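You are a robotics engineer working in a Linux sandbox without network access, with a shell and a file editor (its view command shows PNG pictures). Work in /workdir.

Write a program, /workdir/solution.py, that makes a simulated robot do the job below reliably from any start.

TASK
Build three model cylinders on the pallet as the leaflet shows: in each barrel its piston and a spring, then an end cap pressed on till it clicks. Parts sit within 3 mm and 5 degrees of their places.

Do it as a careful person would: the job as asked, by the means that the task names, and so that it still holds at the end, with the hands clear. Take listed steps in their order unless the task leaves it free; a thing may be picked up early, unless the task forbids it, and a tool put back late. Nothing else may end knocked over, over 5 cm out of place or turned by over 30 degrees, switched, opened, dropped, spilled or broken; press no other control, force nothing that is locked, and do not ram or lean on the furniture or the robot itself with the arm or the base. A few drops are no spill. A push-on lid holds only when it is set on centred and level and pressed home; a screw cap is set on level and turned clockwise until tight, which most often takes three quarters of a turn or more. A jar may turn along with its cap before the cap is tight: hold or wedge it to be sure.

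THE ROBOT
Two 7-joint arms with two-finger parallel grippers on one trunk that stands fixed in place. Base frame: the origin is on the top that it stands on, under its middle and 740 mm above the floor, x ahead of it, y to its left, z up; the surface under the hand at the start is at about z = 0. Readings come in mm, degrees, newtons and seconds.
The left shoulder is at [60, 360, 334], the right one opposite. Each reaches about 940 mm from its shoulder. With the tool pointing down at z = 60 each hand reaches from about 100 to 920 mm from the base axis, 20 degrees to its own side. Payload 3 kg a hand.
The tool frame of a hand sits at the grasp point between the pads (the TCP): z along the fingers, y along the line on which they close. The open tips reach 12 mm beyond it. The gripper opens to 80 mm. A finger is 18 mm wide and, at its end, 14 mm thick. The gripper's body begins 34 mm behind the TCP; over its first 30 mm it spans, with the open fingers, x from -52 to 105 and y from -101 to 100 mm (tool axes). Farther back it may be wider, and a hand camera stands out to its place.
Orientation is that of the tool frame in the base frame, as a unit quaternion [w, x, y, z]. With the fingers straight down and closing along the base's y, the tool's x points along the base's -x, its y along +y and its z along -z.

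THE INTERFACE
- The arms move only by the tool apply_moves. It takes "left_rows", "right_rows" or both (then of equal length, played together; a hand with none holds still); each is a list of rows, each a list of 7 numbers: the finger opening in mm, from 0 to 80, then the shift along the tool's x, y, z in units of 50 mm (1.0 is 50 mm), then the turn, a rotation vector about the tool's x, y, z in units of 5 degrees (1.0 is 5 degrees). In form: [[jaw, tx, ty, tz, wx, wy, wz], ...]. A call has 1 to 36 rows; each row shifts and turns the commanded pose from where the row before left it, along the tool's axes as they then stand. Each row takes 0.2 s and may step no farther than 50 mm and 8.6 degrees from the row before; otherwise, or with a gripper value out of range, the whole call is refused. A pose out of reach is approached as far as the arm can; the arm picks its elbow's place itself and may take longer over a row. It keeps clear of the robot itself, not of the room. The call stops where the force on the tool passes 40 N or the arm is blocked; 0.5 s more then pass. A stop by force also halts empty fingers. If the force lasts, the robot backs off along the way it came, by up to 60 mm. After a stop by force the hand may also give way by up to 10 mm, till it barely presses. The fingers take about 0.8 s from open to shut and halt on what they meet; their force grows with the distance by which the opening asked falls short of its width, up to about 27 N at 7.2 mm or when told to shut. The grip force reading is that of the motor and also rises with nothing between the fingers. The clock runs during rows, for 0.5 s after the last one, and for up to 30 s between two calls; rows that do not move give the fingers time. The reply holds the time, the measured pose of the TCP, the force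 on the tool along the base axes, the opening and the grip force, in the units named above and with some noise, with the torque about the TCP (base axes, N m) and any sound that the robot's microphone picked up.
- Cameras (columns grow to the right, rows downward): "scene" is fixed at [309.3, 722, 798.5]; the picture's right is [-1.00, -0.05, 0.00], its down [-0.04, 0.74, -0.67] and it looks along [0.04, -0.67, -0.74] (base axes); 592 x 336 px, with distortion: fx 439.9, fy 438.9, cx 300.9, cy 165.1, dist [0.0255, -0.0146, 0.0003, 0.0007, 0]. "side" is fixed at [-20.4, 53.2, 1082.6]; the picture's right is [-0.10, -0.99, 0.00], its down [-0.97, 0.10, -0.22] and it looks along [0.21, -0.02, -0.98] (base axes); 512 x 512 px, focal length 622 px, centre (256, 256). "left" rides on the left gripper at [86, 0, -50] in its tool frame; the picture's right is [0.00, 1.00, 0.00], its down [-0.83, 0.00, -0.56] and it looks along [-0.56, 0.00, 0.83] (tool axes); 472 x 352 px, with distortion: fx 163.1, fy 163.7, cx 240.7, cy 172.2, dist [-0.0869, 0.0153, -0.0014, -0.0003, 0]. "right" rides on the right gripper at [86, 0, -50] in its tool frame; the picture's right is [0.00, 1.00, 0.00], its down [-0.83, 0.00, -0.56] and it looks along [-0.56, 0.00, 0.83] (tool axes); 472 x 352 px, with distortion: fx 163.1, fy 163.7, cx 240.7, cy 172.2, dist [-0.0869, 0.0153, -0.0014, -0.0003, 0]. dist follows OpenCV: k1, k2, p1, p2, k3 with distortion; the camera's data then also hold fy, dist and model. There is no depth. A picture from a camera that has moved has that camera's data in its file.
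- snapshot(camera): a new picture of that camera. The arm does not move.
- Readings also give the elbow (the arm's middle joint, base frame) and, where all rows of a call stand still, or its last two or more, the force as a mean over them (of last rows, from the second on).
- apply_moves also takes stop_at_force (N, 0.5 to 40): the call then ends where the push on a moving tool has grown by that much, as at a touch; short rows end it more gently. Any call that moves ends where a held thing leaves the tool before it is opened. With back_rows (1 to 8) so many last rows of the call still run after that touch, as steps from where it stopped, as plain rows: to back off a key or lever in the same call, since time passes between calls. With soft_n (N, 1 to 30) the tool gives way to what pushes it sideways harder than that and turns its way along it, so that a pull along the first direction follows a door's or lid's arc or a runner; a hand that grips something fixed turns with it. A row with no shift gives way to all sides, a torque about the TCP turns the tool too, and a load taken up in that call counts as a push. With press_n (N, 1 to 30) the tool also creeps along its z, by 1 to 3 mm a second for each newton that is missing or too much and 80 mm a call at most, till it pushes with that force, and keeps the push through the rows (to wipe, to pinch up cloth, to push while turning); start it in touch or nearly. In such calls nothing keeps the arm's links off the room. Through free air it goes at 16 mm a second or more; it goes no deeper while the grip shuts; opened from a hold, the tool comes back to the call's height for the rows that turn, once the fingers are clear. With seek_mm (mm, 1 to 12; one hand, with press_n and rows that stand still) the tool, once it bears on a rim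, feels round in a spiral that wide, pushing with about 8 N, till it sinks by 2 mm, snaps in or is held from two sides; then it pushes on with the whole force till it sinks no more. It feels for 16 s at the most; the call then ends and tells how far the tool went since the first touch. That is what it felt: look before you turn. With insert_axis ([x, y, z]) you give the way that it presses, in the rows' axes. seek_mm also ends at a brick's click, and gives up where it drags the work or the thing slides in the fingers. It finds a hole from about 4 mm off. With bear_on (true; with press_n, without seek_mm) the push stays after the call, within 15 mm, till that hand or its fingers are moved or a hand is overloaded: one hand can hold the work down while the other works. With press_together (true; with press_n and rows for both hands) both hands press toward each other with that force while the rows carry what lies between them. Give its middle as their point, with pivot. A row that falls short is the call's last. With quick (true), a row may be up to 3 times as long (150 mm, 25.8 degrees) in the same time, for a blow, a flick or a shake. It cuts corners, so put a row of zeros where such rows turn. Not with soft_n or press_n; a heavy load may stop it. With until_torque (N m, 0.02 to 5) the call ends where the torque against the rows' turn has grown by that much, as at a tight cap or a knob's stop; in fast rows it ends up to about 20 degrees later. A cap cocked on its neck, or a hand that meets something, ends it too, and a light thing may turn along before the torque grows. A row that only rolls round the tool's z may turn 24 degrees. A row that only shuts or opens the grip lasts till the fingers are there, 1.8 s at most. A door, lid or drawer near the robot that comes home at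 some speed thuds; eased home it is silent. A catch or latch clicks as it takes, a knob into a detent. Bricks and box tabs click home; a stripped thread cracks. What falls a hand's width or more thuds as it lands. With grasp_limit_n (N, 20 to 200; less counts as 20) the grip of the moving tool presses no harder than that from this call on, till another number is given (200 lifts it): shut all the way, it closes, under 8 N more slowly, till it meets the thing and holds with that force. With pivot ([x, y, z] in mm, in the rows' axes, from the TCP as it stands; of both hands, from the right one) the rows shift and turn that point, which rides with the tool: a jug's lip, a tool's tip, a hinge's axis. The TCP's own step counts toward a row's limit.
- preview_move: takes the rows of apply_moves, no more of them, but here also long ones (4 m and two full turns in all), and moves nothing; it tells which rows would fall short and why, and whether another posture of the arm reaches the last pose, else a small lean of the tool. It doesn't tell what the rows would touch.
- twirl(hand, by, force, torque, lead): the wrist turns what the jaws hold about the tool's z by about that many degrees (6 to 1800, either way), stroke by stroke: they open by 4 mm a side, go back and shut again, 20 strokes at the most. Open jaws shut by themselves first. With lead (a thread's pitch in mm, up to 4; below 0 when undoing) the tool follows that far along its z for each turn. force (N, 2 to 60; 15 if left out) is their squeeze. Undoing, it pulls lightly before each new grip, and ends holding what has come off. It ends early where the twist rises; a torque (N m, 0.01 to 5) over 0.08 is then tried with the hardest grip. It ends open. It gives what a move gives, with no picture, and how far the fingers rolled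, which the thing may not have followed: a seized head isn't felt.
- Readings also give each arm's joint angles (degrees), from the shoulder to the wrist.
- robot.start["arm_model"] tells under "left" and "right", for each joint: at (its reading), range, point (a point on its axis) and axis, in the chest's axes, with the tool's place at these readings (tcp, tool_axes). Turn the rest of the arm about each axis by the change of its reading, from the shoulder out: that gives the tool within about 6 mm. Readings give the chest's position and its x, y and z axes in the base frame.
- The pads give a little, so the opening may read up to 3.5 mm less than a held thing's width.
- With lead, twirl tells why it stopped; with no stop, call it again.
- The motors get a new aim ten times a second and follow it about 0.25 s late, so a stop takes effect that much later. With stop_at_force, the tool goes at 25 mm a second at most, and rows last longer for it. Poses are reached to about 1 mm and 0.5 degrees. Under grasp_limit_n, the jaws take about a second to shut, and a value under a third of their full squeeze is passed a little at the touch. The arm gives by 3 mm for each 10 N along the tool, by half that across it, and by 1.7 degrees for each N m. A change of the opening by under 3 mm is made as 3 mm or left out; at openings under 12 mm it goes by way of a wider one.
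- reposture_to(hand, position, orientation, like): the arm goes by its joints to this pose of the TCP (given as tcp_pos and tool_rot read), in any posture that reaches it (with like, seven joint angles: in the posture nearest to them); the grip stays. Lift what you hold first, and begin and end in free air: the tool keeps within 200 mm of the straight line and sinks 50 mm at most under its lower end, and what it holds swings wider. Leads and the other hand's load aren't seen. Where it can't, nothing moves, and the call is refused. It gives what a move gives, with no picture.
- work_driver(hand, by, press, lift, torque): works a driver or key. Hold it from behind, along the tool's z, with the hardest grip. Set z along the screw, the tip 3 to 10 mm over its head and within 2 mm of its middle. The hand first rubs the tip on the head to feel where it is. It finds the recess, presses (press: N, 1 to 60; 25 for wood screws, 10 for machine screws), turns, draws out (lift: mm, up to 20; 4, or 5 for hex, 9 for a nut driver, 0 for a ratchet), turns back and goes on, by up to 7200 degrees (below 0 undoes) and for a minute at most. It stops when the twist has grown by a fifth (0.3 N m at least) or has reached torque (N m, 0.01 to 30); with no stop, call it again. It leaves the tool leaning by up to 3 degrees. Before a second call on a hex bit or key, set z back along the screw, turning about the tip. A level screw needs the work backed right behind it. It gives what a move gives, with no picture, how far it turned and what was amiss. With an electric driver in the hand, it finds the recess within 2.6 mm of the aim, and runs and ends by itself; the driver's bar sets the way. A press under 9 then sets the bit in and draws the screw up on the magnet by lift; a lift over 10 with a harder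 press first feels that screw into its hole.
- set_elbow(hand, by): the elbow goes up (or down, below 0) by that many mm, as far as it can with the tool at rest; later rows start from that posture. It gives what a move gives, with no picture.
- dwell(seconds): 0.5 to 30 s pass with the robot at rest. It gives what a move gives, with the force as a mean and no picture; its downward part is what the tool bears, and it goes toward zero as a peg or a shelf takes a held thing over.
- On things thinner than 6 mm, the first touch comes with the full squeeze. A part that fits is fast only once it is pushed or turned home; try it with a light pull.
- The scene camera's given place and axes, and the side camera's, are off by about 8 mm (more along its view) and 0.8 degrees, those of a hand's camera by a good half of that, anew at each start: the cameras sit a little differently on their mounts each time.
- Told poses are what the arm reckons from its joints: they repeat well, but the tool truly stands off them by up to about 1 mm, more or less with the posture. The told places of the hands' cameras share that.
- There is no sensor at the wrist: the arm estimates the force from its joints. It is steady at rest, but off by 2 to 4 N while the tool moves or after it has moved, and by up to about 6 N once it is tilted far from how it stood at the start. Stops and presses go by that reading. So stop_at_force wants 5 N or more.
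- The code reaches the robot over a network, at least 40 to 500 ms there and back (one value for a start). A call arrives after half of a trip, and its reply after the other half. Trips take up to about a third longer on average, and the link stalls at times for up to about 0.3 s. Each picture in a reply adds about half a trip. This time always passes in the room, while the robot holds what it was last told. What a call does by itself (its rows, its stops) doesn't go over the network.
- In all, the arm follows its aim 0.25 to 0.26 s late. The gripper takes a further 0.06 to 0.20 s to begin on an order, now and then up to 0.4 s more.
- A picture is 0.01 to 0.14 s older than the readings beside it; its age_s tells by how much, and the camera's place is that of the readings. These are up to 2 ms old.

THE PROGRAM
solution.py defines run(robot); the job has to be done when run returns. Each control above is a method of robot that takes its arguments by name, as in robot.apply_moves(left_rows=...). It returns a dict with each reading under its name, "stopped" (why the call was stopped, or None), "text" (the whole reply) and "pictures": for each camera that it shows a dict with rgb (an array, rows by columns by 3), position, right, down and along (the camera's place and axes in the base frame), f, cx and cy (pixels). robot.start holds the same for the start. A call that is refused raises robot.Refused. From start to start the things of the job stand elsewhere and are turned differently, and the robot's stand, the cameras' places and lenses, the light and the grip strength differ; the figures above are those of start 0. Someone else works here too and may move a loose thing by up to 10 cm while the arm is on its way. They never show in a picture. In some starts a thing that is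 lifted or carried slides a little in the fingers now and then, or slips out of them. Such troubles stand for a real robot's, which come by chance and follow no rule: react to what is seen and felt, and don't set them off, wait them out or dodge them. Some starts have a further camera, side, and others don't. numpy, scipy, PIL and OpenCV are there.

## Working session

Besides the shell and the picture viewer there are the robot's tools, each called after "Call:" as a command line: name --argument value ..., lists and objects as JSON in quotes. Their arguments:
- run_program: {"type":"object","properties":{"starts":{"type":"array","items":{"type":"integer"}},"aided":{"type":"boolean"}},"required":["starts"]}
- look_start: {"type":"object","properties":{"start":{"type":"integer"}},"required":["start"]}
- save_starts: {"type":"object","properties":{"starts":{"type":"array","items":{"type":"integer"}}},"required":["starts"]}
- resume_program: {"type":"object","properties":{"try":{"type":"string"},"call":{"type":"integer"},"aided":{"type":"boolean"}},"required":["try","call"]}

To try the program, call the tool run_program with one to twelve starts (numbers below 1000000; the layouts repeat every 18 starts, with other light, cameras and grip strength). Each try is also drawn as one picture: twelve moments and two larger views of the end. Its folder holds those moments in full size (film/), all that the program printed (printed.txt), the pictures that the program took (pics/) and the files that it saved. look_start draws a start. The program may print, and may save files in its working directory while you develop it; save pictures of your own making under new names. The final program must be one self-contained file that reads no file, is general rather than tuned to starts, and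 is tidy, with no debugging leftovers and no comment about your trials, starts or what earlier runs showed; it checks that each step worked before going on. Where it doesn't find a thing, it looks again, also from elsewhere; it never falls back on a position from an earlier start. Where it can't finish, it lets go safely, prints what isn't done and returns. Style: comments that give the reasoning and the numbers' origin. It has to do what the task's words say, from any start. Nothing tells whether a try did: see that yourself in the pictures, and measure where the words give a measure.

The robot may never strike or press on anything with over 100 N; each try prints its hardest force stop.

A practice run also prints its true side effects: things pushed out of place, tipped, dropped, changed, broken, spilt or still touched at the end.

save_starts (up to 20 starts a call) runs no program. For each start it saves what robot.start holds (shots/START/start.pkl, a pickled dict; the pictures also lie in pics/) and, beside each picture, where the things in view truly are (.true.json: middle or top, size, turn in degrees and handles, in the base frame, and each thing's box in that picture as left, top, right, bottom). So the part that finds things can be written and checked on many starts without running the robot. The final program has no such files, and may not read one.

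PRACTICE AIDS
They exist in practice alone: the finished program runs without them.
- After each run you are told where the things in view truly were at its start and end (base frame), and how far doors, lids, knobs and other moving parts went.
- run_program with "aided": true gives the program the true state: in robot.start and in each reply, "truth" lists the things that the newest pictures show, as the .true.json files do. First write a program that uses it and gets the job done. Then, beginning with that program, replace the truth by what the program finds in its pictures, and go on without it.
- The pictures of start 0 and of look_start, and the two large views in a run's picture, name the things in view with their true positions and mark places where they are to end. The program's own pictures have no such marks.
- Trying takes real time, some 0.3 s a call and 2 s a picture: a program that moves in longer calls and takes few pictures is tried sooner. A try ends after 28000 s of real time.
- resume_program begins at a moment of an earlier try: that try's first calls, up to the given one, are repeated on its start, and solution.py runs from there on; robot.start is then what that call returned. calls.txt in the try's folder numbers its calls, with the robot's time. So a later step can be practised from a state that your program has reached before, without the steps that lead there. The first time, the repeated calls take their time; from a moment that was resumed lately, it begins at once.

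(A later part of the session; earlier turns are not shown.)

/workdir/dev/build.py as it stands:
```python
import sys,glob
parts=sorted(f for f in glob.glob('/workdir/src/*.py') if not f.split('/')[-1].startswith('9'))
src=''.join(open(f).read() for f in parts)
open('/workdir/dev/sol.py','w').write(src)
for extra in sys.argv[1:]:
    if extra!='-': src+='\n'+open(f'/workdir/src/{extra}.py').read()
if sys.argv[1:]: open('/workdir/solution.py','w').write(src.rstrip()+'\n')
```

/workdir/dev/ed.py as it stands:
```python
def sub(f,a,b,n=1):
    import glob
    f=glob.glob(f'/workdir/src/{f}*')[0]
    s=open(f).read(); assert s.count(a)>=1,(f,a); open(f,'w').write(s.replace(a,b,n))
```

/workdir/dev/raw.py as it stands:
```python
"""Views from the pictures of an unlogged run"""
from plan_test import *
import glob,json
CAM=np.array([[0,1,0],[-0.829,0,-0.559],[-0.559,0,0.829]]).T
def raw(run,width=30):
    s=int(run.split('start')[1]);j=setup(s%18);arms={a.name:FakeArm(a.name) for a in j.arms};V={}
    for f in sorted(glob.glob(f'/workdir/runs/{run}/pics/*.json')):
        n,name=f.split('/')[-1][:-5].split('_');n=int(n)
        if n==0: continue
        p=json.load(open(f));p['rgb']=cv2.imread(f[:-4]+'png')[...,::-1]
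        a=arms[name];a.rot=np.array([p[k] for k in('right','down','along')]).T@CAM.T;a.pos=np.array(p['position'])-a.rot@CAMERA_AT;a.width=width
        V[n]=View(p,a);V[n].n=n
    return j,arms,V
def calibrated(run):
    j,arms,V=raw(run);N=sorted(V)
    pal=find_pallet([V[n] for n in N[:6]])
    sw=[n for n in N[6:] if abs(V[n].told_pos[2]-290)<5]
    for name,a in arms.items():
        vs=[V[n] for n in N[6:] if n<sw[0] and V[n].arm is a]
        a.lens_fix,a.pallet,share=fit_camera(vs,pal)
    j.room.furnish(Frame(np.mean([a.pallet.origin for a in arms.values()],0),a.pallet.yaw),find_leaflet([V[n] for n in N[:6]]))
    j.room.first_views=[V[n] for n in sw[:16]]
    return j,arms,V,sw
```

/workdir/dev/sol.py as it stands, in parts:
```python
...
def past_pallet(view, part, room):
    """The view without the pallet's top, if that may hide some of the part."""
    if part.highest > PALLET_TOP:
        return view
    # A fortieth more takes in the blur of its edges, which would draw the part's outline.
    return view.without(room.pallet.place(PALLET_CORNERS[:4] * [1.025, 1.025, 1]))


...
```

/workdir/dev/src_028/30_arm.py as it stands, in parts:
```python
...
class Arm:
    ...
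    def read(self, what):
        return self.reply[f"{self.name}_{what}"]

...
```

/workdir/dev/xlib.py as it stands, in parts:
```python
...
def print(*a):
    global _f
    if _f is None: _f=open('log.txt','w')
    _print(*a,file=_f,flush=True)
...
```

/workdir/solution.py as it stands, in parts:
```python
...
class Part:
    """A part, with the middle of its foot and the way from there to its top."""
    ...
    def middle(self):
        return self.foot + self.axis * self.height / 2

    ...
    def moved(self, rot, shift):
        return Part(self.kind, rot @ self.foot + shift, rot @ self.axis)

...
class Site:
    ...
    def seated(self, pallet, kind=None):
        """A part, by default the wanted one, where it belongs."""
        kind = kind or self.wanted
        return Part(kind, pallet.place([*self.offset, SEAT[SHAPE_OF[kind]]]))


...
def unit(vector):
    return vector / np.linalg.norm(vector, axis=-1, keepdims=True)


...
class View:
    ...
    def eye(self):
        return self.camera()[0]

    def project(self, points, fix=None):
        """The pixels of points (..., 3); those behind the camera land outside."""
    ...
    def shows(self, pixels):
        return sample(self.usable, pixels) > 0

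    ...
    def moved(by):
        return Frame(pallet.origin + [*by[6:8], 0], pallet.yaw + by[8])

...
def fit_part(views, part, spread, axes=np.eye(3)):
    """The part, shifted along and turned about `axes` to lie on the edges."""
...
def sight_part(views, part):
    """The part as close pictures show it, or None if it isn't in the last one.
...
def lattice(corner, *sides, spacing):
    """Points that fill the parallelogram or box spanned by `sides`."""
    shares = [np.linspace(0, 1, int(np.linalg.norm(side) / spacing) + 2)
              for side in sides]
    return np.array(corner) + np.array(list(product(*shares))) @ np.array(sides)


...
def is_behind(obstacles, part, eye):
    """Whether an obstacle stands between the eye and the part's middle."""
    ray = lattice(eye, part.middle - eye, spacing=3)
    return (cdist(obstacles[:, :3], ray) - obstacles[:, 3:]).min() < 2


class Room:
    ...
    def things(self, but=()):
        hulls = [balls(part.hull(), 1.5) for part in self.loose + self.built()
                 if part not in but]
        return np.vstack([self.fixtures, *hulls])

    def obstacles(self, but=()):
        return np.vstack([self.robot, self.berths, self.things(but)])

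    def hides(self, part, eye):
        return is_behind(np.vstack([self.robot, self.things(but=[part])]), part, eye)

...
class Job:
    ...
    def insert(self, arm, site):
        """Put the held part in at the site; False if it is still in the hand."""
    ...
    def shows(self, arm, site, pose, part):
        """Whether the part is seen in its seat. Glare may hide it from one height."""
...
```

```bash
cd /workdir && cat src/45_pilot.py; cat dev/t_102.py; cat dev/t_near2.py
```

```text
class Pilot:
    """Brings the hands from place to place. Only one arm is out at a time."""

    def __init__(self, arms, room):
        self.arms, self.room = arms, room

    @staticmethod
    def ready_pose(arm):
        """High over the arm's own side, well above the leaflet."""
        return Pose(flat(arm.shoulder) + [380, 0, 370], 0.0, 0.0)

    def way(self, arm, goal, *onward):
        """A free path to the goal and on that the robot's own check passes, or None."""
        paths = ([*path, *onward] for path in islice(self.room.routes(arm, goal), 5))
        return next(filter(arm.allows, paths), None)

    def travel(self, arm, goal, *onward):
        """Go to the goal and on through further poses; False if there is no way."""
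        arm.raise_elbow()
        path = self.way(arm, goal, *onward)
        if path:
            arm.follow(path)
        return bool(path)

    def reach(self, arm, goal, *onward):
        if not self.travel(arm, goal, *onward):
            raise Hindered

    def overhead(self, arm, point, pose, heights):
        """Bring the camera straight above the point, else the hand near `pose`.

        From above, a wrong idea of heights doesn't shift what is measured.
        At a negative pitch the camera would not see straight down.
        """
        for height in heights:
            above = aimed(flat(point), pose.yaw, max(pose.pitch, 0)).at_height(height)
            if self.room.strain(arm, above) < 1 and self.travel(arm, above):
                return
        self.reach(arm, pose.backed(70))

    def withdraw(self, arm):
        """Bring the hand to its ready pose, from wherever it is.

        Close to the robot's own feet the way up may be barred till the hand
        has moved a little aside.
        """
        ready = self.ready_pose(arm)
        for aside in ((0, 0, 0), (0, 0, 60), (60, 0, 20), (0, 60, 20), (0, -60, 20)):
            nudge = [arm.pose, arm.pose.shifted(aside)]
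            with suppress(Hindered):
                if any(aside) and self.room.is_free(arm, nudge) and arm.allows(nudge):
                    arm.follow(nudge)
                if self.travel(arm, ready):
                    break
        if arm.elbow_is_out or np.linalg.norm(arm.pos - ready.pos) > 10:
            arm.reposture(ready)

    def recover(self):
        """After a mishap, draw the hand back the way it came and start afresh."""
        for arm in self.arms:
            if not arm.parked:
                with suppress(Hindered):
                    arm.follow([self.room.risen(arm.pose, 150)], step=20)
                self.withdraw(arm)

    def park(self, arm):
        """Stand the arm up over its own foot, out of the other's way."""
        if not arm.parked:
            self.withdraw(arm)
            high = flat(arm.shoulder) + [230, 50 * arm.side, 720]
            arm.follow([Pose(high, 12.0 * arm.side, -30.0)], step=48)
            arm.parked = True

    def use(self, arm):
        for other in self.arms:
            if other is not arm:
                self.park(other)
        if arm.parked:
            arm.follow([self.ready_pose(arm)], step=48)

    def in_turn(self):
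        """Bring out each arm in turn, beginning with the one that is out."""
        for arm in sorted(self.arms, key=lambda arm: arm.parked):
            self.use(arm)
            yield arm

    def pictures(self, arm, poses):
        return [arm.look() for pose in poses if self.travel(arm, pose)]


# --------------------------------------------------------------------------
# Choosing how to take and to put
# --------------------------------------------------------------------------

Grasp = namedtuple("Grasp", "arm part pose")
# A family of grasps: its pitches, the best first; for a lying part the hand's
# turns from across it; and the hold. Where room is short, a shallow hold keeps
# the hand higher, and a nip at the part's near edge keeps it farther back.
DEEP, SHALLOW, NIP = "deep", "shallow", "nip"
Style = namedtuple("Style", "pitches turns hold", defaults=((), DEEP))

# Fingers straight down are best. Near an arm's foot or the leaflet only a
# pitched hand fits. Beyond -29 and 53 degrees the camera or the plug would
# meet the table, unless the part is a tall one.
STRAIGHT = Style((0,))
LEANING = Style((8, -8, 15, -15))
ANY_PITCH = (0, 8, -8, 15, -15, 22, -22, 29, -29, 36, 42, 48, 53, 59, 65, 71, -36, -42)
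STANDING_STYLES = (Style(ANY_PITCH[:5]), Style(ANY_PITCH[5:9]), Style(ANY_PITCH[9:11]),
                   Style(ANY_PITCH[11:13]), Style(ANY_PITCH[13:]),
                   Style(ANY_PITCH, hold=SHALLOW), Style(ANY_PITCH, hold=NIP))
# A fallen part is taken at one end of that range and stood up at the other,
# for which the fingers have to close across it. Failing that, it is taken by
# its ends or even askew, and laid down in a better place.
UPRIGHTING = Style((53, 48, -29), (0, -8, 8))
FALLEN_STYLES = (UPRIGHTING, Style((42, -22), (0, -8, 8)), Style(ANY_PITCH, range(0, 360, 90)),
                 Style(ANY_PITCH, range(0, 360, 10), SHALLOW),
                 Style(ANY_PITCH, range(0, 360, 10), NIP))


def opening(part, pose):
    """The jaws' width on the way to a part: 7 mm to spare on each side."""
    closing = pose.rot[:, 1]
    if abs(part.axis @ closing) < 0.2 and (pose.pos - part.foot) @ part.axis > 12:
        return part.shape.width + 14
    return 2 * np.abs((part.hull() - pose.pos) @ closing).max() + 14


def letting_go(shape):
    return shape.width + 10


def grasp_pose(part, yaw, pitch, hold):
    """The pose for taking the part."""
    lean = abs(np.sin(np.radians(pitch)))
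    back = turn_by(UP * yaw)[:, 0] * (1 if pitch > 0 else -1)   # level, from tips to wrist
    if part.lying:
        # Past the middle, the fingers clear a piston's disc. Their tips must
        # get under the line along which a round part is widest.
        point = part.foot + part.axis * part.height * 0.55
        if hold == NIP:
            along = part.axis @ back
            point = part.middle + (np.sign(along) * part.axis * (part.height / 2 - 5)
                                   if abs(along) > 0.5 else back * (part.shape.width / 2 - 5))
        tips = point[2] - (tip_depth(pitch) if hold == DEEP else 2.5)
    else:
        point = part.middle + 5 * back * (hold == NIP)
        tips = {DEEP: part.lowest + part.shape.grip - 12, SHALLOW: part.highest - 7,
                NIP: part.highest - 7 - 12 * lean}[hold]
    # The pallet's height is known less well than the table's.
    height = max(tips, part.lowest + (2.5 if part.lowest < 5 else 5.5)) + tip_depth(pitch)
    # A pitched finger's lowest corner lies ahead of the TCP, so the TCP keeps
    # back to bring that corner to the point.
    return Pose(flat(point) + 11 * lean ** 2 * back + height * UP, yaw, pitch)


def grasp_poses(arm, part, pitch, style):
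    """At turn 0 the hand points at a lying part's foot, so that tilting back raises its top."""
    turns = range(0, 360, 10)
    if part.lying:
        turns = bearing(part.axis) + 180 * (pitch < 0) + np.array(style.turns)
    return [grasp_pose(part, yaw, pitch, style.hold)
            for turn in turns for yaw in arm.windings(turn, part.foot)]


class Planner:
    """Finds poses that the hand fits into and the arm takes with ease."""

    def __init__(self, arms, room):
        self.arms, self.room = arms, room
        self.failed = []        # (arm, pose)

    def failures(self, arm, pose):
        return sum(other is arm and np.linalg.norm(pose.pos - bad.pos) < 25
                   and abs(pose.yaw - bad.yaw) < 25 and abs(pose.pitch - bad.pitch) < 10
                   for other, bad in self.failed)

    def options(self, arm, poses, jaw, obstacles, held=None, least=CLEAR):
        """(cost, pose) for the best few of the poses, cheapest first."""
        rated = []
        for pose in poses:
            room = min(clearance(pose.backed(by), jaw, obstacles, held) for by in (0, 25, 70))
            failures = self.failures(arm, pose)
            if room >= least and failures < 3:
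                twist = abs(pose.yaw - arm.azimuth(pose.pos) * 0.7)
                rated.append(((ROOMY - room) / 8 + twist / 150 + failures, pose))
        strained = ((cost, max(self.room.strain(arm, pose.backed(by)) for by in (0, 70)), pose)
                    for cost, pose in sorted(rated, key=first))
        easy = ((cost + strain, pose) for cost, strain, pose in strained if strain < 1)
        return sorted(islice(easy, 6), key=first)

    def grasps(self, parts, arms, style, least=CLEAR, to_come=()):
        """The ways to take one of the parts, best first."""
        found = []
        for part, arm, pitch in product(parts, arms, style.pitches):
            if arm.radius(part.foot) < 900:
                poses = grasp_poses(arm, part, pitch, style)
                jaw = max((opening(part, pose) for pose in poses), default=0)
                # A part that lies on the pallet is in the way, so it goes first.
                effort = (arm.radius(part.foot) / 600 + 0.3 * arm.parked
                          + style.pitches.index(pitch) / 8 - 2 * (part.lowest > 5))
                obstacles = np.vstack([self.room.obstacles(but=[part]), *to_come])
                found += [(cost + effort, Grasp(arm, part, pose))
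                          for cost, pose in self.options(arm, poses, jaw, obstacles, least=least)]
        return [grasp for _, grasp in sorted(found, key=first)]

    def hemmed_in(self):
        """The parts that no hand would get at with ease, once the cylinders stand."""
        room = self.room
        # 2 mm more than the usual balls, since a part may be seen a little elsewhere then.
        cylinders = [balls(site.seated(room.pallet, kind).hull(), 3.5)
                     for site in room.sites for kind in site.kinds]
        return [part for part in room.loose
                if np.linalg.norm(part.foot - room.pallet.origin) < 230
                and not any(self.grasps([part], self.arms, style, to_come=cylinders)
                            for style in STANDING_STYLES if style.hold == DEEP)]

    def grasp_groups(self, site):
        """Groups of grasps for what the site wants; the later ones need more steps.

        Before anything is built, the parts that would be hemmed in are moved.
        """
        hemmed_in = [] if self.room.built() else self.hemmed_in()
        for style in STANDING_STYLES:
            yield self.grasps(hemmed_in, self.arms, style)
        parts = [part for part in self.room.loose if part.kind == site.wanted]
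        standing = [part for part in parts if part.standing]
        fallen = [part for part in parts if not part.standing]
        builders = self.builders(site)
        for least in (CLEAR, TIGHT):
            for style in FALLEN_STYLES:
                yield self.grasps(fallen, self.arms, style, least)
            for style in (STRAIGHT, LEANING):
                yield self.grasps(standing, builders, style, least)
            for style in STANDING_STYLES:
                yield self.grasps(standing, self.arms, style, least)

    def insertions(self, arm, site, pitch):
        """The hand's poses at the end of putting in what the site wants, best first."""
        part = site.seated(arm.pallet)
        # A spring is let go above its seat, when the tips are at the barrel's rim.
        tips = max(part.foot[2] + part.shape.grip - 12, RIM + 1 if site.parts else 0)
        pos = flat(part.foot) + UP * (tips + tip_depth(pitch))
        poses = [Pose(pos, yaw, pitch) for turn in range(0, 360, 15)
                 for yaw in arm.windings(turn + arm.pallet.yaw, pos)]
        obstacles = self.room.obstacles(but=site.parts)
        return [pose for _, pose in self.options(arm, poses, letting_go(part.shape), obstacles)]

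    def builders(self, site):
        return [arm for arm in self.arms if self.insertions(arm, site, 0.0)]

    @staticmethod
    def resting_pitches(arm):
        """Pitches for setting the held part down, best first.

        Let go within 25 degrees of upright, any part settles on its foot; a
        cap does within 45. If the hand can't tilt that far, it had better lie
        squarely than topple. The taller a part, the worse is a fall.
        """
        def cost(pitch):
            part = arm.held.moved(Pose(None, 0, pitch).rot, 0)
            tilt = abs(wrapped(pitch - arm.upright_pitch))
            fall = max(0, hand_depth(pitch) + 2.5 + part.lowest)
            steady = 45 if part.shape is CAP else 25
            return (min(tilt, steady + abs(tilt - 90), steady + 15 + abs(tilt - 180))
                    + fall * part.height / 12)

        if arm.holds_askew:
            return [arm.pose.pitch]
        return sorted([np.clip(arm.upright_pitch, -42, 60), *range(-42, 61, 6)], key=cost)

    def free_spots(self, arm, takers):
        """Open places on the table that one of the takers reaches well, nearest first.

        They keep away from the arms' feet, and from where the part came from.
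        """
        obstacles = self.room.obstacles()
        spots = lattice((140, -500, 0), (400, 0, 0), (0, 1000, 0), spacing=35)
        spots = [spot for spot in spots
                 if min(other.radius(spot) for other in self.arms) > 300
                 and any(370 < taker.radius(spot) < 780 for taker in takers)
                 and np.linalg.norm(spot - flat(arm.pos)) > 80
                 and (np.linalg.norm(obstacles[:, :2] - spot[:2], axis=1)
                      - obstacles[:, 3]).min() > 55]
        return sorted(spots, key=lambda spot: np.linalg.norm(spot - flat(arm.pos)))

    def set_downs(self, arm, site):
        """(pose, Part as it will rest) for places from where the part can go on."""
        held, jaw, obstacles = arm.held, letting_go(arm.held.shape), self.room.obstacles()
        builders = self.builders(site) or self.arms
        for pitch in self.resting_pitches(arm)[:4]:
            upright = (Pose(None, 0, pitch).rot @ held.axis)[2] > 0.7
            takers, style = (builders, STRAIGHT) if upright else (self.arms, UPRIGHTING)
            for spot in self.free_spots(arm, takers)[:30]:
                poses = []
                for turn in range(0, 360, 20):
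                    part = held.moved(Pose(None, turn, pitch).rot, 0)
                    pos = spot - flat(part.middle) + UP * max(-part.lowest, hand_depth(pitch) + 2.5)
                    poses += [Pose(pos, yaw, pitch) for yaw in arm.windings(turn, spot)]
                for _, pose in self.options(arm, poses, jaw, obstacles, held)[:2]:
                    pointing = pose.rot @ held.axis
                    axis = max(resting_axes(held.shape), key=lambda axis: axis @ pointing)
                    resting = Part(held.kind, spot, axis).resting_at(spot)
                    if self.grasps([resting], takers, style):
                        yield pose, resting
import sys
sys.path.insert(0,'/workdir/dev')
from raw import *
from ds import draw
from mont import mont
from common import save
import sol
np.set_printoptions(suppress=True,precision=2)
j,arms,V,sw=calibrated('039_start102');room=j.room
for s in room.sites: s.parts=[s.seated(room.pallet)]
SETS=[(394,409),(480,498),(581,599),(669,687),(756,775),(840,855),(971,989)]
if __name__=='__main__':
  ims=[]
  for a,b in SETS:
    vs=[V[n] for n in sorted(V) if a<=n<=b]
    guess=Part('brass piston',np.zeros(3),unit(np.array([-1,0,-0.2]))).resting_at(np.array([360.,-12,0]))
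    vs=[past_pallet(v,guess,room) for v in vs];mask_fixed(vs,room)
    p=recognise(vs,guess,room,bool)
    print(a,'free' ,p and (p.foot,p.axis,round(p.lowest,1),round(close_merit(vs,p),2)))
    for lv in(0,7,14):
        g=guess.moved(np.eye(3),lv*UP);sc,sh=best_shift(vs,lambda v:part_outline(g,v.eye,4),square(12,2),2.0)
        q=fit_part(vs,g.moved(np.eye(3),sh),[3,3,3,10,10,10]);print('    ',lv,q.foot,q.axis,round(q.lowest,1),round(close_merit(vs,q),2))
    if a in(394,669):
        for v in vs[:4]:
            im=draw(v,part_outline(p or q,v.eye,1.5),3);c=(v.project((p or q).middle)*3).astype(int)
            ims.append(cv2.getRectSubPix(im,(260,260),(float(c[0]),float(c[1]))))
  save('/workdir/view/a.png',mont(ims,4,['']*len(ims)))
from plan_test import *
import raw,inspect,sol
src=inspect.getsource(recognise)
def variant(*subs):
    s=src
    for a,b in subs:
        assert a in s,a
        s=s.replace(a,b)
    g=dict(vars(sol));exec(s,g);return g['recognise']
drop=("if not is_behind(room.robot, guess, view.eye)","if not room.hides(guess, view.eye)")
fitm=("fit_part(views, part, spread_for(part))","fit_part([past_pallet(v, part, room) for v in views], part, spread_for(part))")
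VAR={'old':variant(),'drop':variant(drop),'fit':variant(fitm),'both':variant(drop,fitm)}
cases=[]
if sys.argv[1]=='0':
    j,arms,V,sw=raw.calibrated('039_start102');j.room.loose=[]
    for s in j.room.sites: s.parts=[s.seated(j.room.pallet)]
    true=Part('brass piston',np.array([385.2,-17.4,13.3]),unit(np.array([-0.97,0.15,-0.2])))
    for a,b in [(394,409),(480,498),(581,599),(669,687),(756,775),(840,855),(971,989)]:
        cases.append((f'102 {a}',j.room,[V[n] for n in sorted(V) if a<=n<=b],true.moved(np.eye(3),[2,-2,0]),true.middle,102))
J={}
for run,s,kind,mid,axis,es,t in pickle.load(open('near.pkl','rb')):
    if (t['tilt']!=0)!=(sys.argv[1]=='0'): continue
    if s not in J: J[s]=setup(s);J[s].room.loose=[]
    W=[]
    for e in es:
        (v,),arms=views([e],S);v.arm.lens_fix=e['fix'];W.append(v)
    g=Part(kind,mid,axis);g.foot=mid-axis*g.height/2
    cases.append((f'{run} {es[0]["i"]} {kind}',J[s].room,W,g,np.array(t['centre'],float),t['tilt']))
for name,room,W,g,c,tilt in cases[::1 if sys.argv[1]=='0' else 2]:
    row=[];bad=False
    for k,f in VAR.items():
        p=f(W,g,room,bool)
        e=p and (np.linalg.norm((p.middle-c)[:2]),abs(np.degrees(np.arccos(np.clip(p.axis[2],-1,1)))-tilt))
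        row.append(f'{k} '+('none' if not p else '%.1f/%.0f'%e));bad|=not p or e[0]>2 or e[1]>5
    if bad or tilt: print(name,len(W),' | '.join(row),flush=True)
print('done',len(cases))
```

```bash
cd /workdir && diff <(python3 - <<'E'
print(open('solution.py').read())
E
) <(cat src/00_head.py src/20_vision.py src/30_arm.py src/40_room.py src/45_pilot.py src/50_job.py); cat dev/raw.py; ls; ls -d */039* 2>/dev/null | head -20
```

```text
755a756,763
> def past_pallet(view, part, room):
>     """The view without the pallet's top, if that may hide some of the part."""
>     if part.highest > PALLET_TOP:
>         return view
>     # A fortieth more takes in the blur of its edges, which would draw the part's outline.
>     return view.without(room.pallet.place(PALLET_CORNERS[:4] * [1.025, 1.025, 1]))
> 
> 
1807,1809c1815,1817
< # A part takes 2 steps, or 4 if it has to be set down between, and 4 more for
< # each fall.
< STEPS_PER_PART = 24
---
> # A part takes 2 steps, or 4 if it has to be set down between. Each fall adds
> # 4, or up to 20 where the part is hard to get at; this allows three such.
> STEPS_PER_PART = 64
1946c1954
<         view = arm.look()
---
>         view = past_pallet(arm.look(), part, self.room)
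2269d2276
< 
"""Views from the pictures of an unlogged run"""
from plan_test import *
import glob,json
CAM=np.array([[0,1,0],[-0.829,0,-0.559],[-0.559,0,0.829]]).T
def raw(run,width=30):
    s=int(run.split('start')[1]);j=setup(s%18);arms={a.name:FakeArm(a.name) for a in j.arms};V={}
    for f in sorted(glob.glob(f'/workdir/runs/{run}/pics/*.json')):
        n,name=f.split('/')[-1][:-5].split('_');n=int(n)
        if n==0: continue
        p=json.load(open(f));p['rgb']=cv2.imread(f[:-4]+'png')[...,::-1]
        a=arms[name];a.rot=np.array([p[k] for k in('right','down','along')]).T@CAM.T;a.pos=np.array(p['position'])-a.rot@CAMERA_AT;a.width=width
        V[n]=View(p,a);V[n].n=n
    return j,arms,V
def calibrated(run):
    j,arms,V=raw(run);N=sorted(V)
    pal=find_pallet([V[n] for n in N[:6]])
    sw=[n for n in N[6:] if abs(V[n].told_pos[2]-290)<5]
    for name,a in arms.items():
        vs=[V[n] for n in N[6:] if n<sw[0] and V[n].arm is a]
        a.lens_fix,a.pallet,share=fit_camera(vs,pal)
    j.room.furnish(Frame(np.mean([a.pallet.origin for a in arms.values()],0),a.pallet.yaw),find_leaflet([V[n] for n in N[:6]]))
    j.room.first_views=[V[n] for n in sw[:16]]
    return j,arms,V,sw
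__pycache__
dev
pics
runs
shots
solution.py
src
start0
view
runs/039_start100
runs/039_start101
runs/039_start102
runs/039_start103
runs/039_start104
runs/039_start105
runs/039_start106
runs/039_start107
runs/039_start108
runs/039_start109
runs/039_start110
runs/039_start99
```

```bash
cd /workdir && cat src/00_head.py; sed -n 315,440p src/20_vision.py
```

```text
"""Build three model cylinders on the pallet, as the leaflet shows.

Units are mm, degrees and newtons. Places are in the robot's base frame,
whose z = 0 is the table top, unless they are said to be in the tool frame.
"""
from collections import Counter, namedtuple
from contextlib import suppress
from copy import copy
from dataclasses import dataclass, field
from functools import cached_property
from itertools import islice, product

import cv2
import numpy as np
from scipy import ndimage
from scipy.optimize import least_squares
from scipy.spatial.distance import cdist
from scipy.spatial.transform import Rotation

UP = np.array([0.0, 0.0, 1.0])
COMPASS = np.array([(np.cos(turn), np.sin(turn), 0) for turn in np.arange(32) * np.pi / 16])

# --------------------------------------------------------------------------
# The kit
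# --------------------------------------------------------------------------

# Every part is a stack of cylinders (radius, bottom, top), counted from its
# foot. `rims` are the circles (radius, height) that show as edges, which
# chamfers and the piston's seal move a little. `bore` is the radius of the
# opening in its top. `grip` is the height of the TCP over the foot with the
# fingers straight down: as deep as it can be while the tips, 12 mm lower,
# still clear what the part is put into. `width` is the diameter there.
Shape = namedtuple("Shape", "name stack rims bore grip width")
BARREL = Shape("barrel", ((18.0, 0.0, 32.0),),
               ((17.7, 0.4), (17.9, 31.8), (13.5, 32.2)), 13.0, 27.0, 36.0)
PISTON = Shape("piston", ((12.3, 0.0, 8.0), (5.0, 8.0, 44.0)),
               ((12.4, 3.0), (12.2, 7.7), (4.9, 8.1), (5.0, 42.8)), 0.0, 42.5, 10.0)
SPRING = Shape("spring", ((8.4, 0.0, 17.0),),
               ((8.3, 1.2), (8.3, 16.4), (6.9, 16.9)), 6.8, 17.0, 16.8)
CAP = Shape("cap", ((12.0, 0.0, 2.5), (18.0, 2.5, 12.0)),
            ((12.0, 0.0), (17.9, 3.0), (18.1, 10.9), (5.4, 12.6)), 5.7, 15.0, 36.0)
# The rim of a piston's foot is lost in shadow unless the piston lies.
PISTON_FOOT = (12.2, 0.2)

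SHAPE_OF = {
    "red barrel": BARREL, "black barrel": BARREL, "silver barrel": BARREL,
    "brass piston": PISTON, "nylon piston": PISTON,
    "spring": SPRING, "cap": CAP,
}

# The leaflet's plan. The pallet's own x points away from its orange strip,
# its y to the left of that; the fourth pocket, (29, 53), stays empty. The
# leaflet's steps go layer by layer: all barrels, all pistons, and so on.
PLAN = (
    ((-29.0, 53.0), ("red barrel", "brass piston", "spring", "cap")),
    ((-29.0, -53.0), ("black barrel", "nylon piston", "spring", "cap")),
    ((29.0, -53.0), ("silver barrel", "brass piston", "spring", "cap")),
)
KIT = Counter(kind for _, kinds in PLAN for kind in kinds)

# The pallet is a block of 110 x 160 mm with pockets 6 mm deep, raised over a
# plate of 100 x 200 mm. SEAT is the height of each part's foot in a finished
# cylinder: on the pocket's floor, on the barrel's 4 mm floor, on the piston's
# disc, and with the cap's shoulder on the barrel's rim.
PALLET_TOP = 53.3
PLATE_TOP = 14.0
PALLET_CORNERS = np.array([*product((-55, 55), (-80, 80), [PALLET_TOP]),
                           *product((-50, 50), (-100, 100), (0, PLATE_TOP))])
PALLET_HALF = np.array([55.0, 80.0])
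POCKETS = tuple(product((-29, 29), (-53, 53)))
POCKET_RADIUS = 19.3
STRIP_X = (-53.0, -45.0)
SEAT = {BARREL: 47.0, PISTON: 51.0, SPRING: 59.0, CAP: 76.5}
RIM = SEAT[BARREL] + 32

# The leaflet stands like a tent: 420 mm wide, 265 mm high, its ridge 134 mm
# and its rear foot 193 mm behind its front edge.
LEAFLET_HALF = 210.0
LEAFLET_RIDGE = np.array([134.0, 0.0, 265.0])
LEAFLET_REAR = np.array([193.0, 0.0, 0.0])
LEAFLET_CORNERS = np.array([corner + np.array([0, side * LEAFLET_HALF, 0])
                            for corner in (0, LEAFLET_RIDGE, LEAFLET_REAR) for side in (-1, 1)])


@dataclass(eq=False)
class Part:
    """A part, with the middle of its foot and the way from there to its top."""
    kind: str
    foot: np.ndarray
    axis: np.ndarray = field(default_factory=UP.copy)

    @property
    def shape(self):
        return SHAPE_OF[self.kind]

    @property
    def height(self):
        return self.shape.stack[-1][2]

    @property
    def middle(self):
        return self.foot + self.axis * self.height / 2

    @property
    def lowest(self):
        return self.hull()[:, 2].min()

    @property
    def highest(self):
        return self.hull()[:, 2].max()

    @property
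    def standing(self):
        return self.axis[2] > 0.95

    @property
    def lying(self):
        return bool(abs(self.axis[2]) <= 0.95)

    def resting_at(self, spot):
        """The part, shifted so that it rests with its middle over the spot."""
        return self.moved(np.eye(3), spot - flat(self.middle) - UP * self.lowest)

    def moved(self, rot, shift):
        return Part(self.kind, rot @ self.foot + shift, rot @ self.axis)

    def ring(self, radius, height, count):
        """Points on a circle round the axis, and their outward directions."""
        across = np.cross(self.axis, np.eye(3)[np.abs(self.axis).argmin()])
        across = unit(across)
        turn = np.linspace(0, 2 * np.pi, count, endpoint=False)[:, None]
        out = np.cos(turn) * across + np.sin(turn) * np.cross(self.axis, across)
        return self.foot + height * self.axis + radius * out, out

    def hull(self):
        """Points on the outside, at most 10 mm apart."""
        return np.vstack([
            self.ring(radius, height, 16)[0]
            for radius, bottom, top in self.shape.stack
            for height in np.linspace(bottom, top, int((top - bottom) / 10) + 2)])


@dataclass(eq=False)
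class Site:
    """One pocket of the pallet, what belongs in it and what is in it."""
    offset: tuple
    kinds: tuple
    parts: list = field(default_factory=list)
    spring_off: np.ndarray = field(default_factory=np.zeros(3).copy)    # from the barrel's axis
    clicked: bool = False

    @property
    def layer(self):
        """The index of the part at hand. A cap stays at hand till it has clicked."""
        return min(len(self.parts), len(self.kinds) - 1)

    @property
    def wanted(self):
        return self.kinds[self.layer]

    def seated(self, pallet, kind=None):
        """A part, by default the wanted one, where it belongs."""
        kind = kind or self.wanted
        return Part(kind, pallet.place([*self.offset, SEAT[SHAPE_OF[kind]]]))


class Lost(Exception):
    """The held part has slipped out of the fingers."""


class Hindered(Exception):
    """A move found no way, or didn't get to its end."""


class Trouble(Exception):
    """Something that trying again won't mend."""


# --------------------------------------------------------------------------
# Geometry
# --------------------------------------------------------------------------

def first(entry):
    return entry[0]


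def unit(vector):
    return vector / np.linalg.norm(vector, axis=-1, keepdims=True)


def turn_by(degrees):
    """The rotation matrix of a rotation vector."""
    return cv2.Rodrigues(np.radians(np.asarray(degrees, float)))[0]


def turn_of(rot):
    """The rotation vector of a rotation matrix."""
    return np.degrees(Rotation.from_matrix(rot).as_rotvec())


def bearing(vector):
    return np.degrees(np.arctan2(vector[1], vector[0]))


def wrapped(angle):
    return (angle + 180) % 360 - 180


def flat(point):
    return np.array([point[0], point[1], 0.0])


class Frame(namedtuple("Frame", "origin yaw")):
    """Where a thing that stands level is, and how it is turned."""

    def place(self, points):
        return np.asarray(points) @ turn_by(UP * self.yaw).T + self.origin


class Pose(namedtuple("Pose", "pos yaw pitch")):
    """A tool pose whose closing line is level.

    At yaw 0 and pitch 0 the fingers point down and the camera is on the
    robot's side. A positive pitch raises the camera and swings the
    fingertips under it. Yaw isn't wrapped, so that it tells how the last
    joint is wound.
    """

    @property
    def rot(self):
        return turn_by(UP * self.yaw) @ turn_by([0, 180 + self.pitch, 0])

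    def shifted(self, by):
        return self._replace(pos=self.pos + by)

    def backed(self, by):
        return self.shifted(-by * self.rot[:, 2])

    def at_height(self, z):
        return self.shifted((z - self.pos[2]) * UP)

    def toward(self, other, share):
        return Pose(*(a + (b - a) * share for a, b in zip(self, other)))


def subdivided(path, step, turn):
    """The poses after path[0], at most `step` mm and `turn` degrees apart."""
    poses = []
    for a, b in zip(path, path[1:]):
        count = max(np.linalg.norm(b.pos - a.pos) / step,
                    np.hypot(b.yaw - a.yaw, b.pitch - a.pitch) / turn)
        count = max(1, int(np.ceil(count)))
        poses += [a.toward(b, (i + 1) / count) for i in range(count)]
    return poses

    # The table's own rear edge lies farther off than 660 mm.
    forward = np.arange(300, 660, 3)[:, None] * [1.0, 0, 0]
    lines = [(*best_shift(views, lambda _: across @ turn_by(UP * yaw).T, forward, 1.5), yaw)
             for yaw in np.arange(-45, 45.1, 1.5)]
    _, origin, yaw = max(lines, key=first)
    sideways = np.arange(-450, 450, 3)[:, None] * turn_by(UP * yaw)[:, 1]
    _, shift = best_shift(views, lambda _: Frame(origin, yaw).place(outline), sideways, 1.5)
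    score, frame = align(views, outline, Frame(origin + shift, yaw), 8, 2, (-2, -1, 0, 1, 2), 1.0)
    return frame if score > 0.35 else None


# --------------------------------------------------------------------------
# Finding parts
# --------------------------------------------------------------------------

# Typical colours under any of the lights, as logarithms of the ratio of the
# part's red, green and blue to those of the table beside it.
TINTS = {
    "red barrel": (-0.25, -1.15, -1.05), "black barrel": (-1.4, -1.3, -1.15),
    "silver barrel": (0.0, 0.05, 0.2), "brass piston": (-0.3, -0.4, -1.1),
    "nylon piston": (0.0, 0.05, 0.15), "spring": (-0.6, -0.55, -0.45),
    "cap": (-1.35, -0.5, 0.25),
}

# Edge scores: a part's own outline gets 0.65 to 1.3 from afar and 0.4 or more
# from close by, a wrong outline up to 0.5, the bare table under 0.2.
FOUND = 0.52
WORTH_A_LOOK = 0.25     # glare on a lying piston brings it down to 0.3
CONFIRMED = 0.48
STILL_THERE = 0.3
NEW = 0.2               # what is left of old edges scores under 0.18
# In a pocket, the rims of the layer below score well too. These values lie
# between the scores with and without the part.
SEATED = {BARREL: 0.5, PISTON: 0.53, SPRING: 0.08, CAP: 0.85}


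def part_outline(part, eye, spacing):
    """The rims and flanks that can be seen from `eye`."""
    stack = part.shape.stack
    rims = part.shape.rims + (PISTON_FOOT,) * (part.shape is PISTON and part.lying)
    strokes = [ring_strokes(part, radius, height, int(2 * np.pi * radius / spacing) + 4)
               for radius, height in rims]
    aside = np.cross(part.axis, eye - part.foot)
    distance = np.linalg.norm(aside)
    for (radius, bottom, top), side in product(stack, (-1, 1)):
        if distance > 2 * radius + 20 and top - bottom > 3:
            # A flank is where the line of sight grazes the cylinder.
            near = radius / distance
            flank = part.foot + near * (np.cross(aside, part.axis) * near
                                        + side * np.sqrt(1 - near ** 2) * aside)
            slant = np.linalg.norm(eye - part.foot) / distance
            strokes.append(line_strokes(flank + part.axis * (bottom + 1),
                                        flank + part.axis * (top - 1), spacing * slant))
    strokes = np.vstack(strokes)
    # A stroke is hidden if its ray to the eye runs 0.6 mm deep through the part.
    rays = strokes[:, :1] + unit(eye - strokes[:, :1]) * np.arange(2.5, 50, 1.5)[:, None]
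    height = (rays - part.foot) @ part.axis
    off_axis = np.linalg.norm(np.cross(rays - part.foot, part.axis), axis=-1)
    inside = [(off_axis < radius - 0.6) & (bottom + 0.6 < height) & (height < top - 0.6)
              for radius, bottom, top in stack]
    return strokes[~np.any(inside, axis=(0, 2))]


def tint(views, part):
    """The colour where the part would be, in the terms of TINTS; None if unseen."""
    core = np.vstack([part.ring((radius + part.shape.bore) / 2, height, 8)[0]
                      for radius, bottom, top in part.shape.stack
                      for height in (top - 1, (bottom + top) / 2)])
    beside = Part(part.kind, flat(part.middle) + UP * part.lowest).ring(36, 0, 24)[0]
    tints = []
    for view in views:
        pixels = [view.project(points) for points in (core, beside)]
        colours = [sample(view.rgb, each)[view.shows(each)] for each in pixels]
        if min(map(len, colours)) >= 8:
            inner, outer = (np.median(np.log(each + 10), axis=0) for each in colours)
            tints.append(inner - outer)
    return np.median(tints, axis=0) if tints else None


def fit_part(views, part, spread, axes=np.eye(3)):
    """The part, shifted along and turned about `axes` to lie on the edges."""
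    outlines = {view: part_outline(part, view.eye, 1.5) for view in views}

    def motion(by):
        rot = turn_by(axes @ by[3:])
        return rot, part.middle + axes @ by[:3] - rot @ part.middle

    def pixels_for(view, by):
        rot, shift = motion(by)
        return view.project(outlines[view] @ rot.T + shift)

    return part.moved(*motion(refine(views, pixels_for, spread, (3, 2, 2))[0]))


def resting_spread(part):
    """How far a part at rest may be off: sideways, and in the way that it points."""
    return [3, 3, 0.1, 0, 0, 10 * part.lying]


def resting_axes(shape, yaws=range(0, 360, 15)):
    """The ways that a part can rest on something level."""
    # A piston's rod slopes down from the disc's edge to its own end.
    slope = (12.3 - 5) / 36 if shape is PISTON else 0
    lying = [unit(turn_by(UP * yaw) @ [1, 0, -slope]) for yaw in yaws]
    return [UP, *lying] + [-UP] * (shape is not PISTON)


def off_colour(colour, kind):
    """The doubt that a colour casts. Shadow and glare change brightness more than hue."""
    miss = colour - TINTS[kind]
    return 0.8 * np.sum((miss - 0.7 * miss.mean()) ** 2)


def outline_score(views, part, within):
    return best_shift(views, lambda view: part_outline(part, view.eye, 1.5),
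                      square(within, 1), 0.8)[0]


def close_merit(views, part):
    """The outline's score, raised by a colour that is the part's and not the table's."""
    colour = tint(views, part)
    if colour is None:
        return 0.0
    telling = min(off_colour(np.zeros(3), part.kind), 0.35)
    return outline_score(views, part, 0) + telling - off_colour(colour, part.kind)
```

```bash
cd /workdir && python3 - <<'E'
import sys
sys.path.insert(0,'dev')
from ed import sub
sub('20',"if not is_behind(room.robot, guess, view.eye)] or views","if not room.hides(guess, view.eye)] or views")
sub('20',"        fits = [fit_part(views, part, spread_for(part)) for _, part in tried[:8]]\n",
"        fits = [fit_part([past_pallet(view, part, room) for view in views], part, spread_for(part))\n                for _, part in tried[:8]]\n")
sub('40','''def is_behind(obstacles, part, eye):
    """Whether an obstacle stands between the eye and the part's middle."""
    ray = lattice(eye, part.middle - eye, spacing=3)
    return (cdist(obstacles[:, :3], ray) - obstacles[:, 3:]).min() < 2


''','')
sub('40','''        return is_behind(np.vstack([self.robot, self.things(but=[part])]), part, eye)
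''','''        """Whether something stands between the eye and the part's middle."""
        others = np.vstack([self.robot, self.things(but=[part])])
        ray = lattice(eye, part.middle - eye, spacing=3)
        return (cdist(others[:, :3], ray) - others[:, 3:]).min() < 2
''')
E
python3 dev/build.py; cmp solution.py dev/final_candidate_3.py && echo "solution untouched"
cat > dev/t_track.py <<'E'
import sys
sys.path.insert(0,'/workdir/dev')
from raw import *
np.set_printoptions(suppress=True,precision=1)
j,arms,V,sw=calibrated('039_start102');room=j.room;room.loose=[]
for s in room.sites: s.parts=[s.seated(room.pallet)]
true=Part('brass piston',np.array([385.2,-17.4,13.3]),unit(np.array([-0.97,0.15,-0.2])))
for n in sorted(V):
    v=V[n]
    if not 380<n<1000 or np.linalg.norm(v.eye-true.middle)>230 or not v.shows(v.project(true.middle)): continue
    if room.hides(true,v.eye) or unit(v.eye-true.middle)[2]<0.44: continue
    g=true.moved(np.eye(3),[1,-1,0]);row=[]
    for w in (v,past_pallet(v,g,room)):
        p=sight_part([w],g)
        row.append('none' if p is None else '%s %.0f'%((p.middle-true.middle)[:2],np.degrees(np.arccos(min(1,p.axis@true.axis)))))
    print(n,v.eye-true.middle,' | '.join(row))
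E
cd dev && time python3 t_track.py
```

```text
solution untouched
397 [ -4.4  60.3 136.6] [ 2.5 -0.4] 0 | [ 2.5 -0.4] 0
400 [-20.1  15.4 177.4] [ 8.5 -0.4] 2 | [ 8.5 -0.4] 2
414 [ -4.1   3.2 141.8] [-0.3 -0.1] 0 | [-0.3 -0.1] 0
480 [-55.9 -35.4 162.9] none | [-1.3  0.6] 0
483 [  0.7 -56.5 142.2] [-1.5  1.1] 1 | [-1.5  1.1] 1
486 [-10.5 -17.4 174.9] [-2.1  0.1] 0 | [-2.1  0.1] 0
489 [-13.5  -8.  184.5] [-0.7  3.2] 1 | [-1.7 -3.8] 1
492 [-48.1  24.7 142. ] [-1.6 -0.1] 0 | [-1.6 -0.1] 0
498 [-38.5 -24.4 121.6] [-1.3  1. ] 0 | [-1.2  1. ] 1
503 [ -5.9   3.2 156.5] [0.1 0.1] 1 | [-0.1  0.1] 0
506 [-40.    3.1 129.6] [4.1 5.8] 2 | [-1.2  0.3] 0
511 [ -0.1   2.5 155.6] [-1.5 -0.4] 0 | [-1.5 -0.5] 0
519 [ -3.7  -2.3 149.2] [-0.2  0. ] 0 | [-0.2  0. ] 0
522 [-39.8  -1.3 123. ] [ 5.4 -0.6] 0 | [ 5.3 -0.6] 0
584 [ -6.6 -47.3 143.2] [-1.6  0.7] 0 | [-1.6  0.7] 0
587 [-17.8  -9.2 174.2] [ 2.8 -5. ] 0 | [ 0.5 -4.6] 1
590 [-21.3   1.3 184.6] [2.2 5.3] 1 | [1.8 2. ] 2
599 [-47.3 -16.6 122.3] [-2.  0.] 1 | [-2.  0.] 1
604 [  0.6   1.8 154.2] [-1.8  0.2] 0 | [-1.8  0.2] 0
607 [108.2   8.6  60.2] [-4.7 -0.1] 0 | [-4.7 -0.1] 0
672 [ -2.8  61.9 136. ] [ 2.3 -0.5] 1 | [ 2.3 -0.5] 1
675 [-15.7  26.6 167.5] [5.8 0.8] 1 | [5.8 0.8] 1
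678 [-19.6  15.9 177.9] [ 5.5 -0.3] 0 | [5.6 0.3] 0
691 [  1.2   3.5 146.5] [-0.5  0.1] 0 | [-0.5  0.1] 0
694 [107.3   8.5  54.6] [-2.5 -0.5] 1 | [-2.5 -0.5] 1
756 [-61.9 -25.9 163.6] none | [-1.5  0.6] 0
759 [ -6.5 -45.3 141.9] [-1.4  0.8] 0 | [-1.5  0.8] 0
762 [-17.   -7.8 174.4] [ 0.6 -4.3] 1 | [ 0.5 -4.3] 1
766 [-21.1   2.9 184.4] [1.8 2. ] 0 | [ 1.3 -0.8] 0
775 [-46.5 -14.4 122.5] none | [-1.8  0.4] 0
779 [ -6.1   4.2 155.8] [1.5 2.4] 1 | [1.5 2.4] 1
782 [-46.2   4.5 132.9] [ 3.5 -0.3] 0 | [ 3.5 -0.3] 0
843 [ -4.4  60.9 135.9] [-0.5  0. ] 0 | [-0.5  0. ] 0
846 [-20.1  16.7 177.4] [ 5.7 -0.7] 0 | [ 5.7 -0.7] 0
859 [ -6.2   3.4 155.8] [-0.4 -0.1] 0 | [-0.3 -0.1] 0
862 [-21.    3.8 147.2] [4.3 2.1] 0 | [ 3.3 -4.4] 1
864 [-40.6   5.1 119.8] [-0.2 -0.1] 1 | [-0.2 -0.1] 1
869 [ -7.4  -0.7 189.2] [-0.1 -0.5] 0 | [ 0.  -0.6] 0
872 [-23.4  -0.4 148.2] [5.7 5.9] 2 | [ 3.1 -4. ] 1
874 [-40.7   1.3 120. ] [ 2.8 -0.5] 0 | [-0.3 -0.1] 0
884 [ -7.1   1.6 139.7] [0.3 0. ] 0 | [0.3 0. ] 0
892 [ -4.7   4.6 123.9] [ 2.3 -0. ] 1 | [ 2.3 -0. ] 1
896 [ -3.   -1.4 141. ] [-0.6  0.2] 1 | [-0.6  0.2] 1
904 [  0.9   0.9 147.3] [-0.5  0.1] 0 | [-0.5  0.1] 0
907 [112.3  -0.8  66.6] [-1.5  0.3] 1 | [-1.5  0.3] 1
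971 [-62.6 -26.1 163. ] none | [-1.5  0.4] 1
974 [ -6.7 -45.3 142.7] [-1.7  0.8] 0 | [-1.6  0.8] 1
977 [-17.1  -7.3 174.2] [ 0.7 -3.9] 1 | [ 0.7 -4. ] 2
980 [-20.8   3.1 185.3] [1.9 5.6] 1 | [2.  5.6] 0
989 [-46.5 -15.  122.6] [-1.7  0.3] 0 | [-1.7  0.3] 0
993 [ -6.5   4.7 140. ] [1.2 0. ] 0 | [1.2 0. ] 0
real	0m15.960s
user	0m14.522s
sys	0m1.060s
```

```bash
cd /workdir && python3 dev/build.py - && awk 'length>100{print FILENAME": "FNR}' solution.py; python3 -m pyflakes solution.py 2>&1 | head; grep -n is_behind solution.py; python3 -c "import ast;ast.parse(open('solution.py').read())" && diff dev/final_candidate_3.py solution.py; cp solution.py dev/final_candidate_4.py
```

```text
python3.13: No module named pyflakes
755a756,763
> def past_pallet(view, part, room):
>     """The view without the pallet's top, if that may hide some of the part."""
>     if part.highest > PALLET_TOP:
>         return view
>     # A fortieth more takes in the blur of its edges, which would draw the part's outline.
>     return view.without(room.pallet.place(PALLET_CORNERS[:4] * [1.025, 1.025, 1]))
> 
> 
890c898,899
<         fits = [fit_part(views, part, spread_for(part)) for _, part in tried[:8]]
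---
>         fits = [fit_part([past_pallet(view, part, room) for view in views], part, spread_for(part))
>                 for _, part in tried[:8]]
894c903
<     views = [view for view in views if not is_behind(room.robot, guess, view.eye)] or views
---
>     views = [view for view in views if not room.hides(guess, view.eye)] or views
1366,1371d1374
< def is_behind(obstacles, part, eye):
<     """Whether an obstacle stands between the eye and the part's middle."""
<     ray = lattice(eye, part.middle - eye, spacing=3)
<     return (cdist(obstacles[:, :3], ray) - obstacles[:, 3:]).min() < 2
< 
< 
1414c1417,1420
<         return is_behind(np.vstack([self.robot, self.things(but=[part])]), part, eye)
---
>         """Whether something stands between the eye and the part's middle."""
>         others = np.vstack([self.robot, self.things(but=[part])])
>         ray = lattice(eye, part.middle - eye, spacing=3)
>         return (cdist(others[:, :3], ray) - others[:, 3:]).min() < 2
1807,1809c1813,1815
< # A part takes 2 steps, or 4 if it has to be set down between, and 4 more for
< # each fall.
< STEPS_PER_PART = 24
---
> # A part takes 2 steps, or 4 if it has to be set down between. Each fall adds
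> # 4, or up to 20 where the part is hard to get at; this allows three such.
> STEPS_PER_PART = 64
1946c1952
<         view = arm.look()
---
>         view = past_pallet(arm.look(), part, self.room)
```

Call:
run_program --starts '[102]'

```text
start 102: the program ran to its end; ended at 752 s after 653 calls; force stops 0; side effects: none; picture: runs/040_start102/film.png
truly, at the start (base frame, mm): red cylinder barrel middle [174.0, 140.0, 16.0], turned 30.0 degrees; brass rod piston middle [155.0, 25.0, 22.0], turned -100.0 degrees; return spring middle [333.0, 143.0, 9.0], turned 56.0 degrees; black cylinder barrel middle [396.0, -102.0, 16.0], turned -24.0 degrees; nylon rod piston middle [383.0, -373.0, 22.0], turned -172.0 degrees; return spring middle [245.0, 217.0, 9.0], turned 98.0 degrees; silver cylinder barrel middle [396.0, -225.0, 16.0], turned 22.0 degrees; brass rod piston middle [461.0, -248.0, 22.0], turned 70.0 degrees; return spring middle [334.0, -224.0, 9.0], turned -38.0 degrees; cylinder end cap middle [162.0, 222.0, 6.0], turned 120.0 degrees; cylinder end cap middle [318.0, 401.0, 6.0], turned 111.0 degrees; cylinder end cap middle [116.0, -84.0, 6.0], turned 160.0 degrees; leaflet middle [580.0, 39.0, 133.0], turned -96.0 degrees; build pallet middle [290.0, -20.0, 30.0], turned -90.0 degrees
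truly, at the end (base frame, mm): red cylinder barrel middle [262.0, 34.0, 63.0], turned 6.0 degrees; brass rod piston middle [318.0, -73.0, 73.0], turned -116.0 degrees; return spring middle [319.0, -74.0, 68.0], turned 16.0 degrees; black cylinder barrel middle [260.0, -74.0, 63.0], turned 22.0 degrees; nylon rod piston middle [260.0, -74.0, 73.0], turned -167.0 degrees; return spring middle [261.0, -73.0, 68.0], turned 95.0 degrees; silver cylinder barrel middle [318.0, -73.0, 63.0], turned 32.0 degrees; brass rod piston middle [262.0, 34.0, 73.0], turned 95.0 degrees; return spring middle [262.0, 34.0, 68.0], turned -10.0 degrees; cylinder end cap middle [262.0, 34.0, 83.0], turned 56.0 degrees; cylinder end cap middle [318.0, -73.0, 83.0], turned 71.0 degrees; cylinder end cap middle [260.0, -74.0, 83.0], turned 131.0 degrees
```

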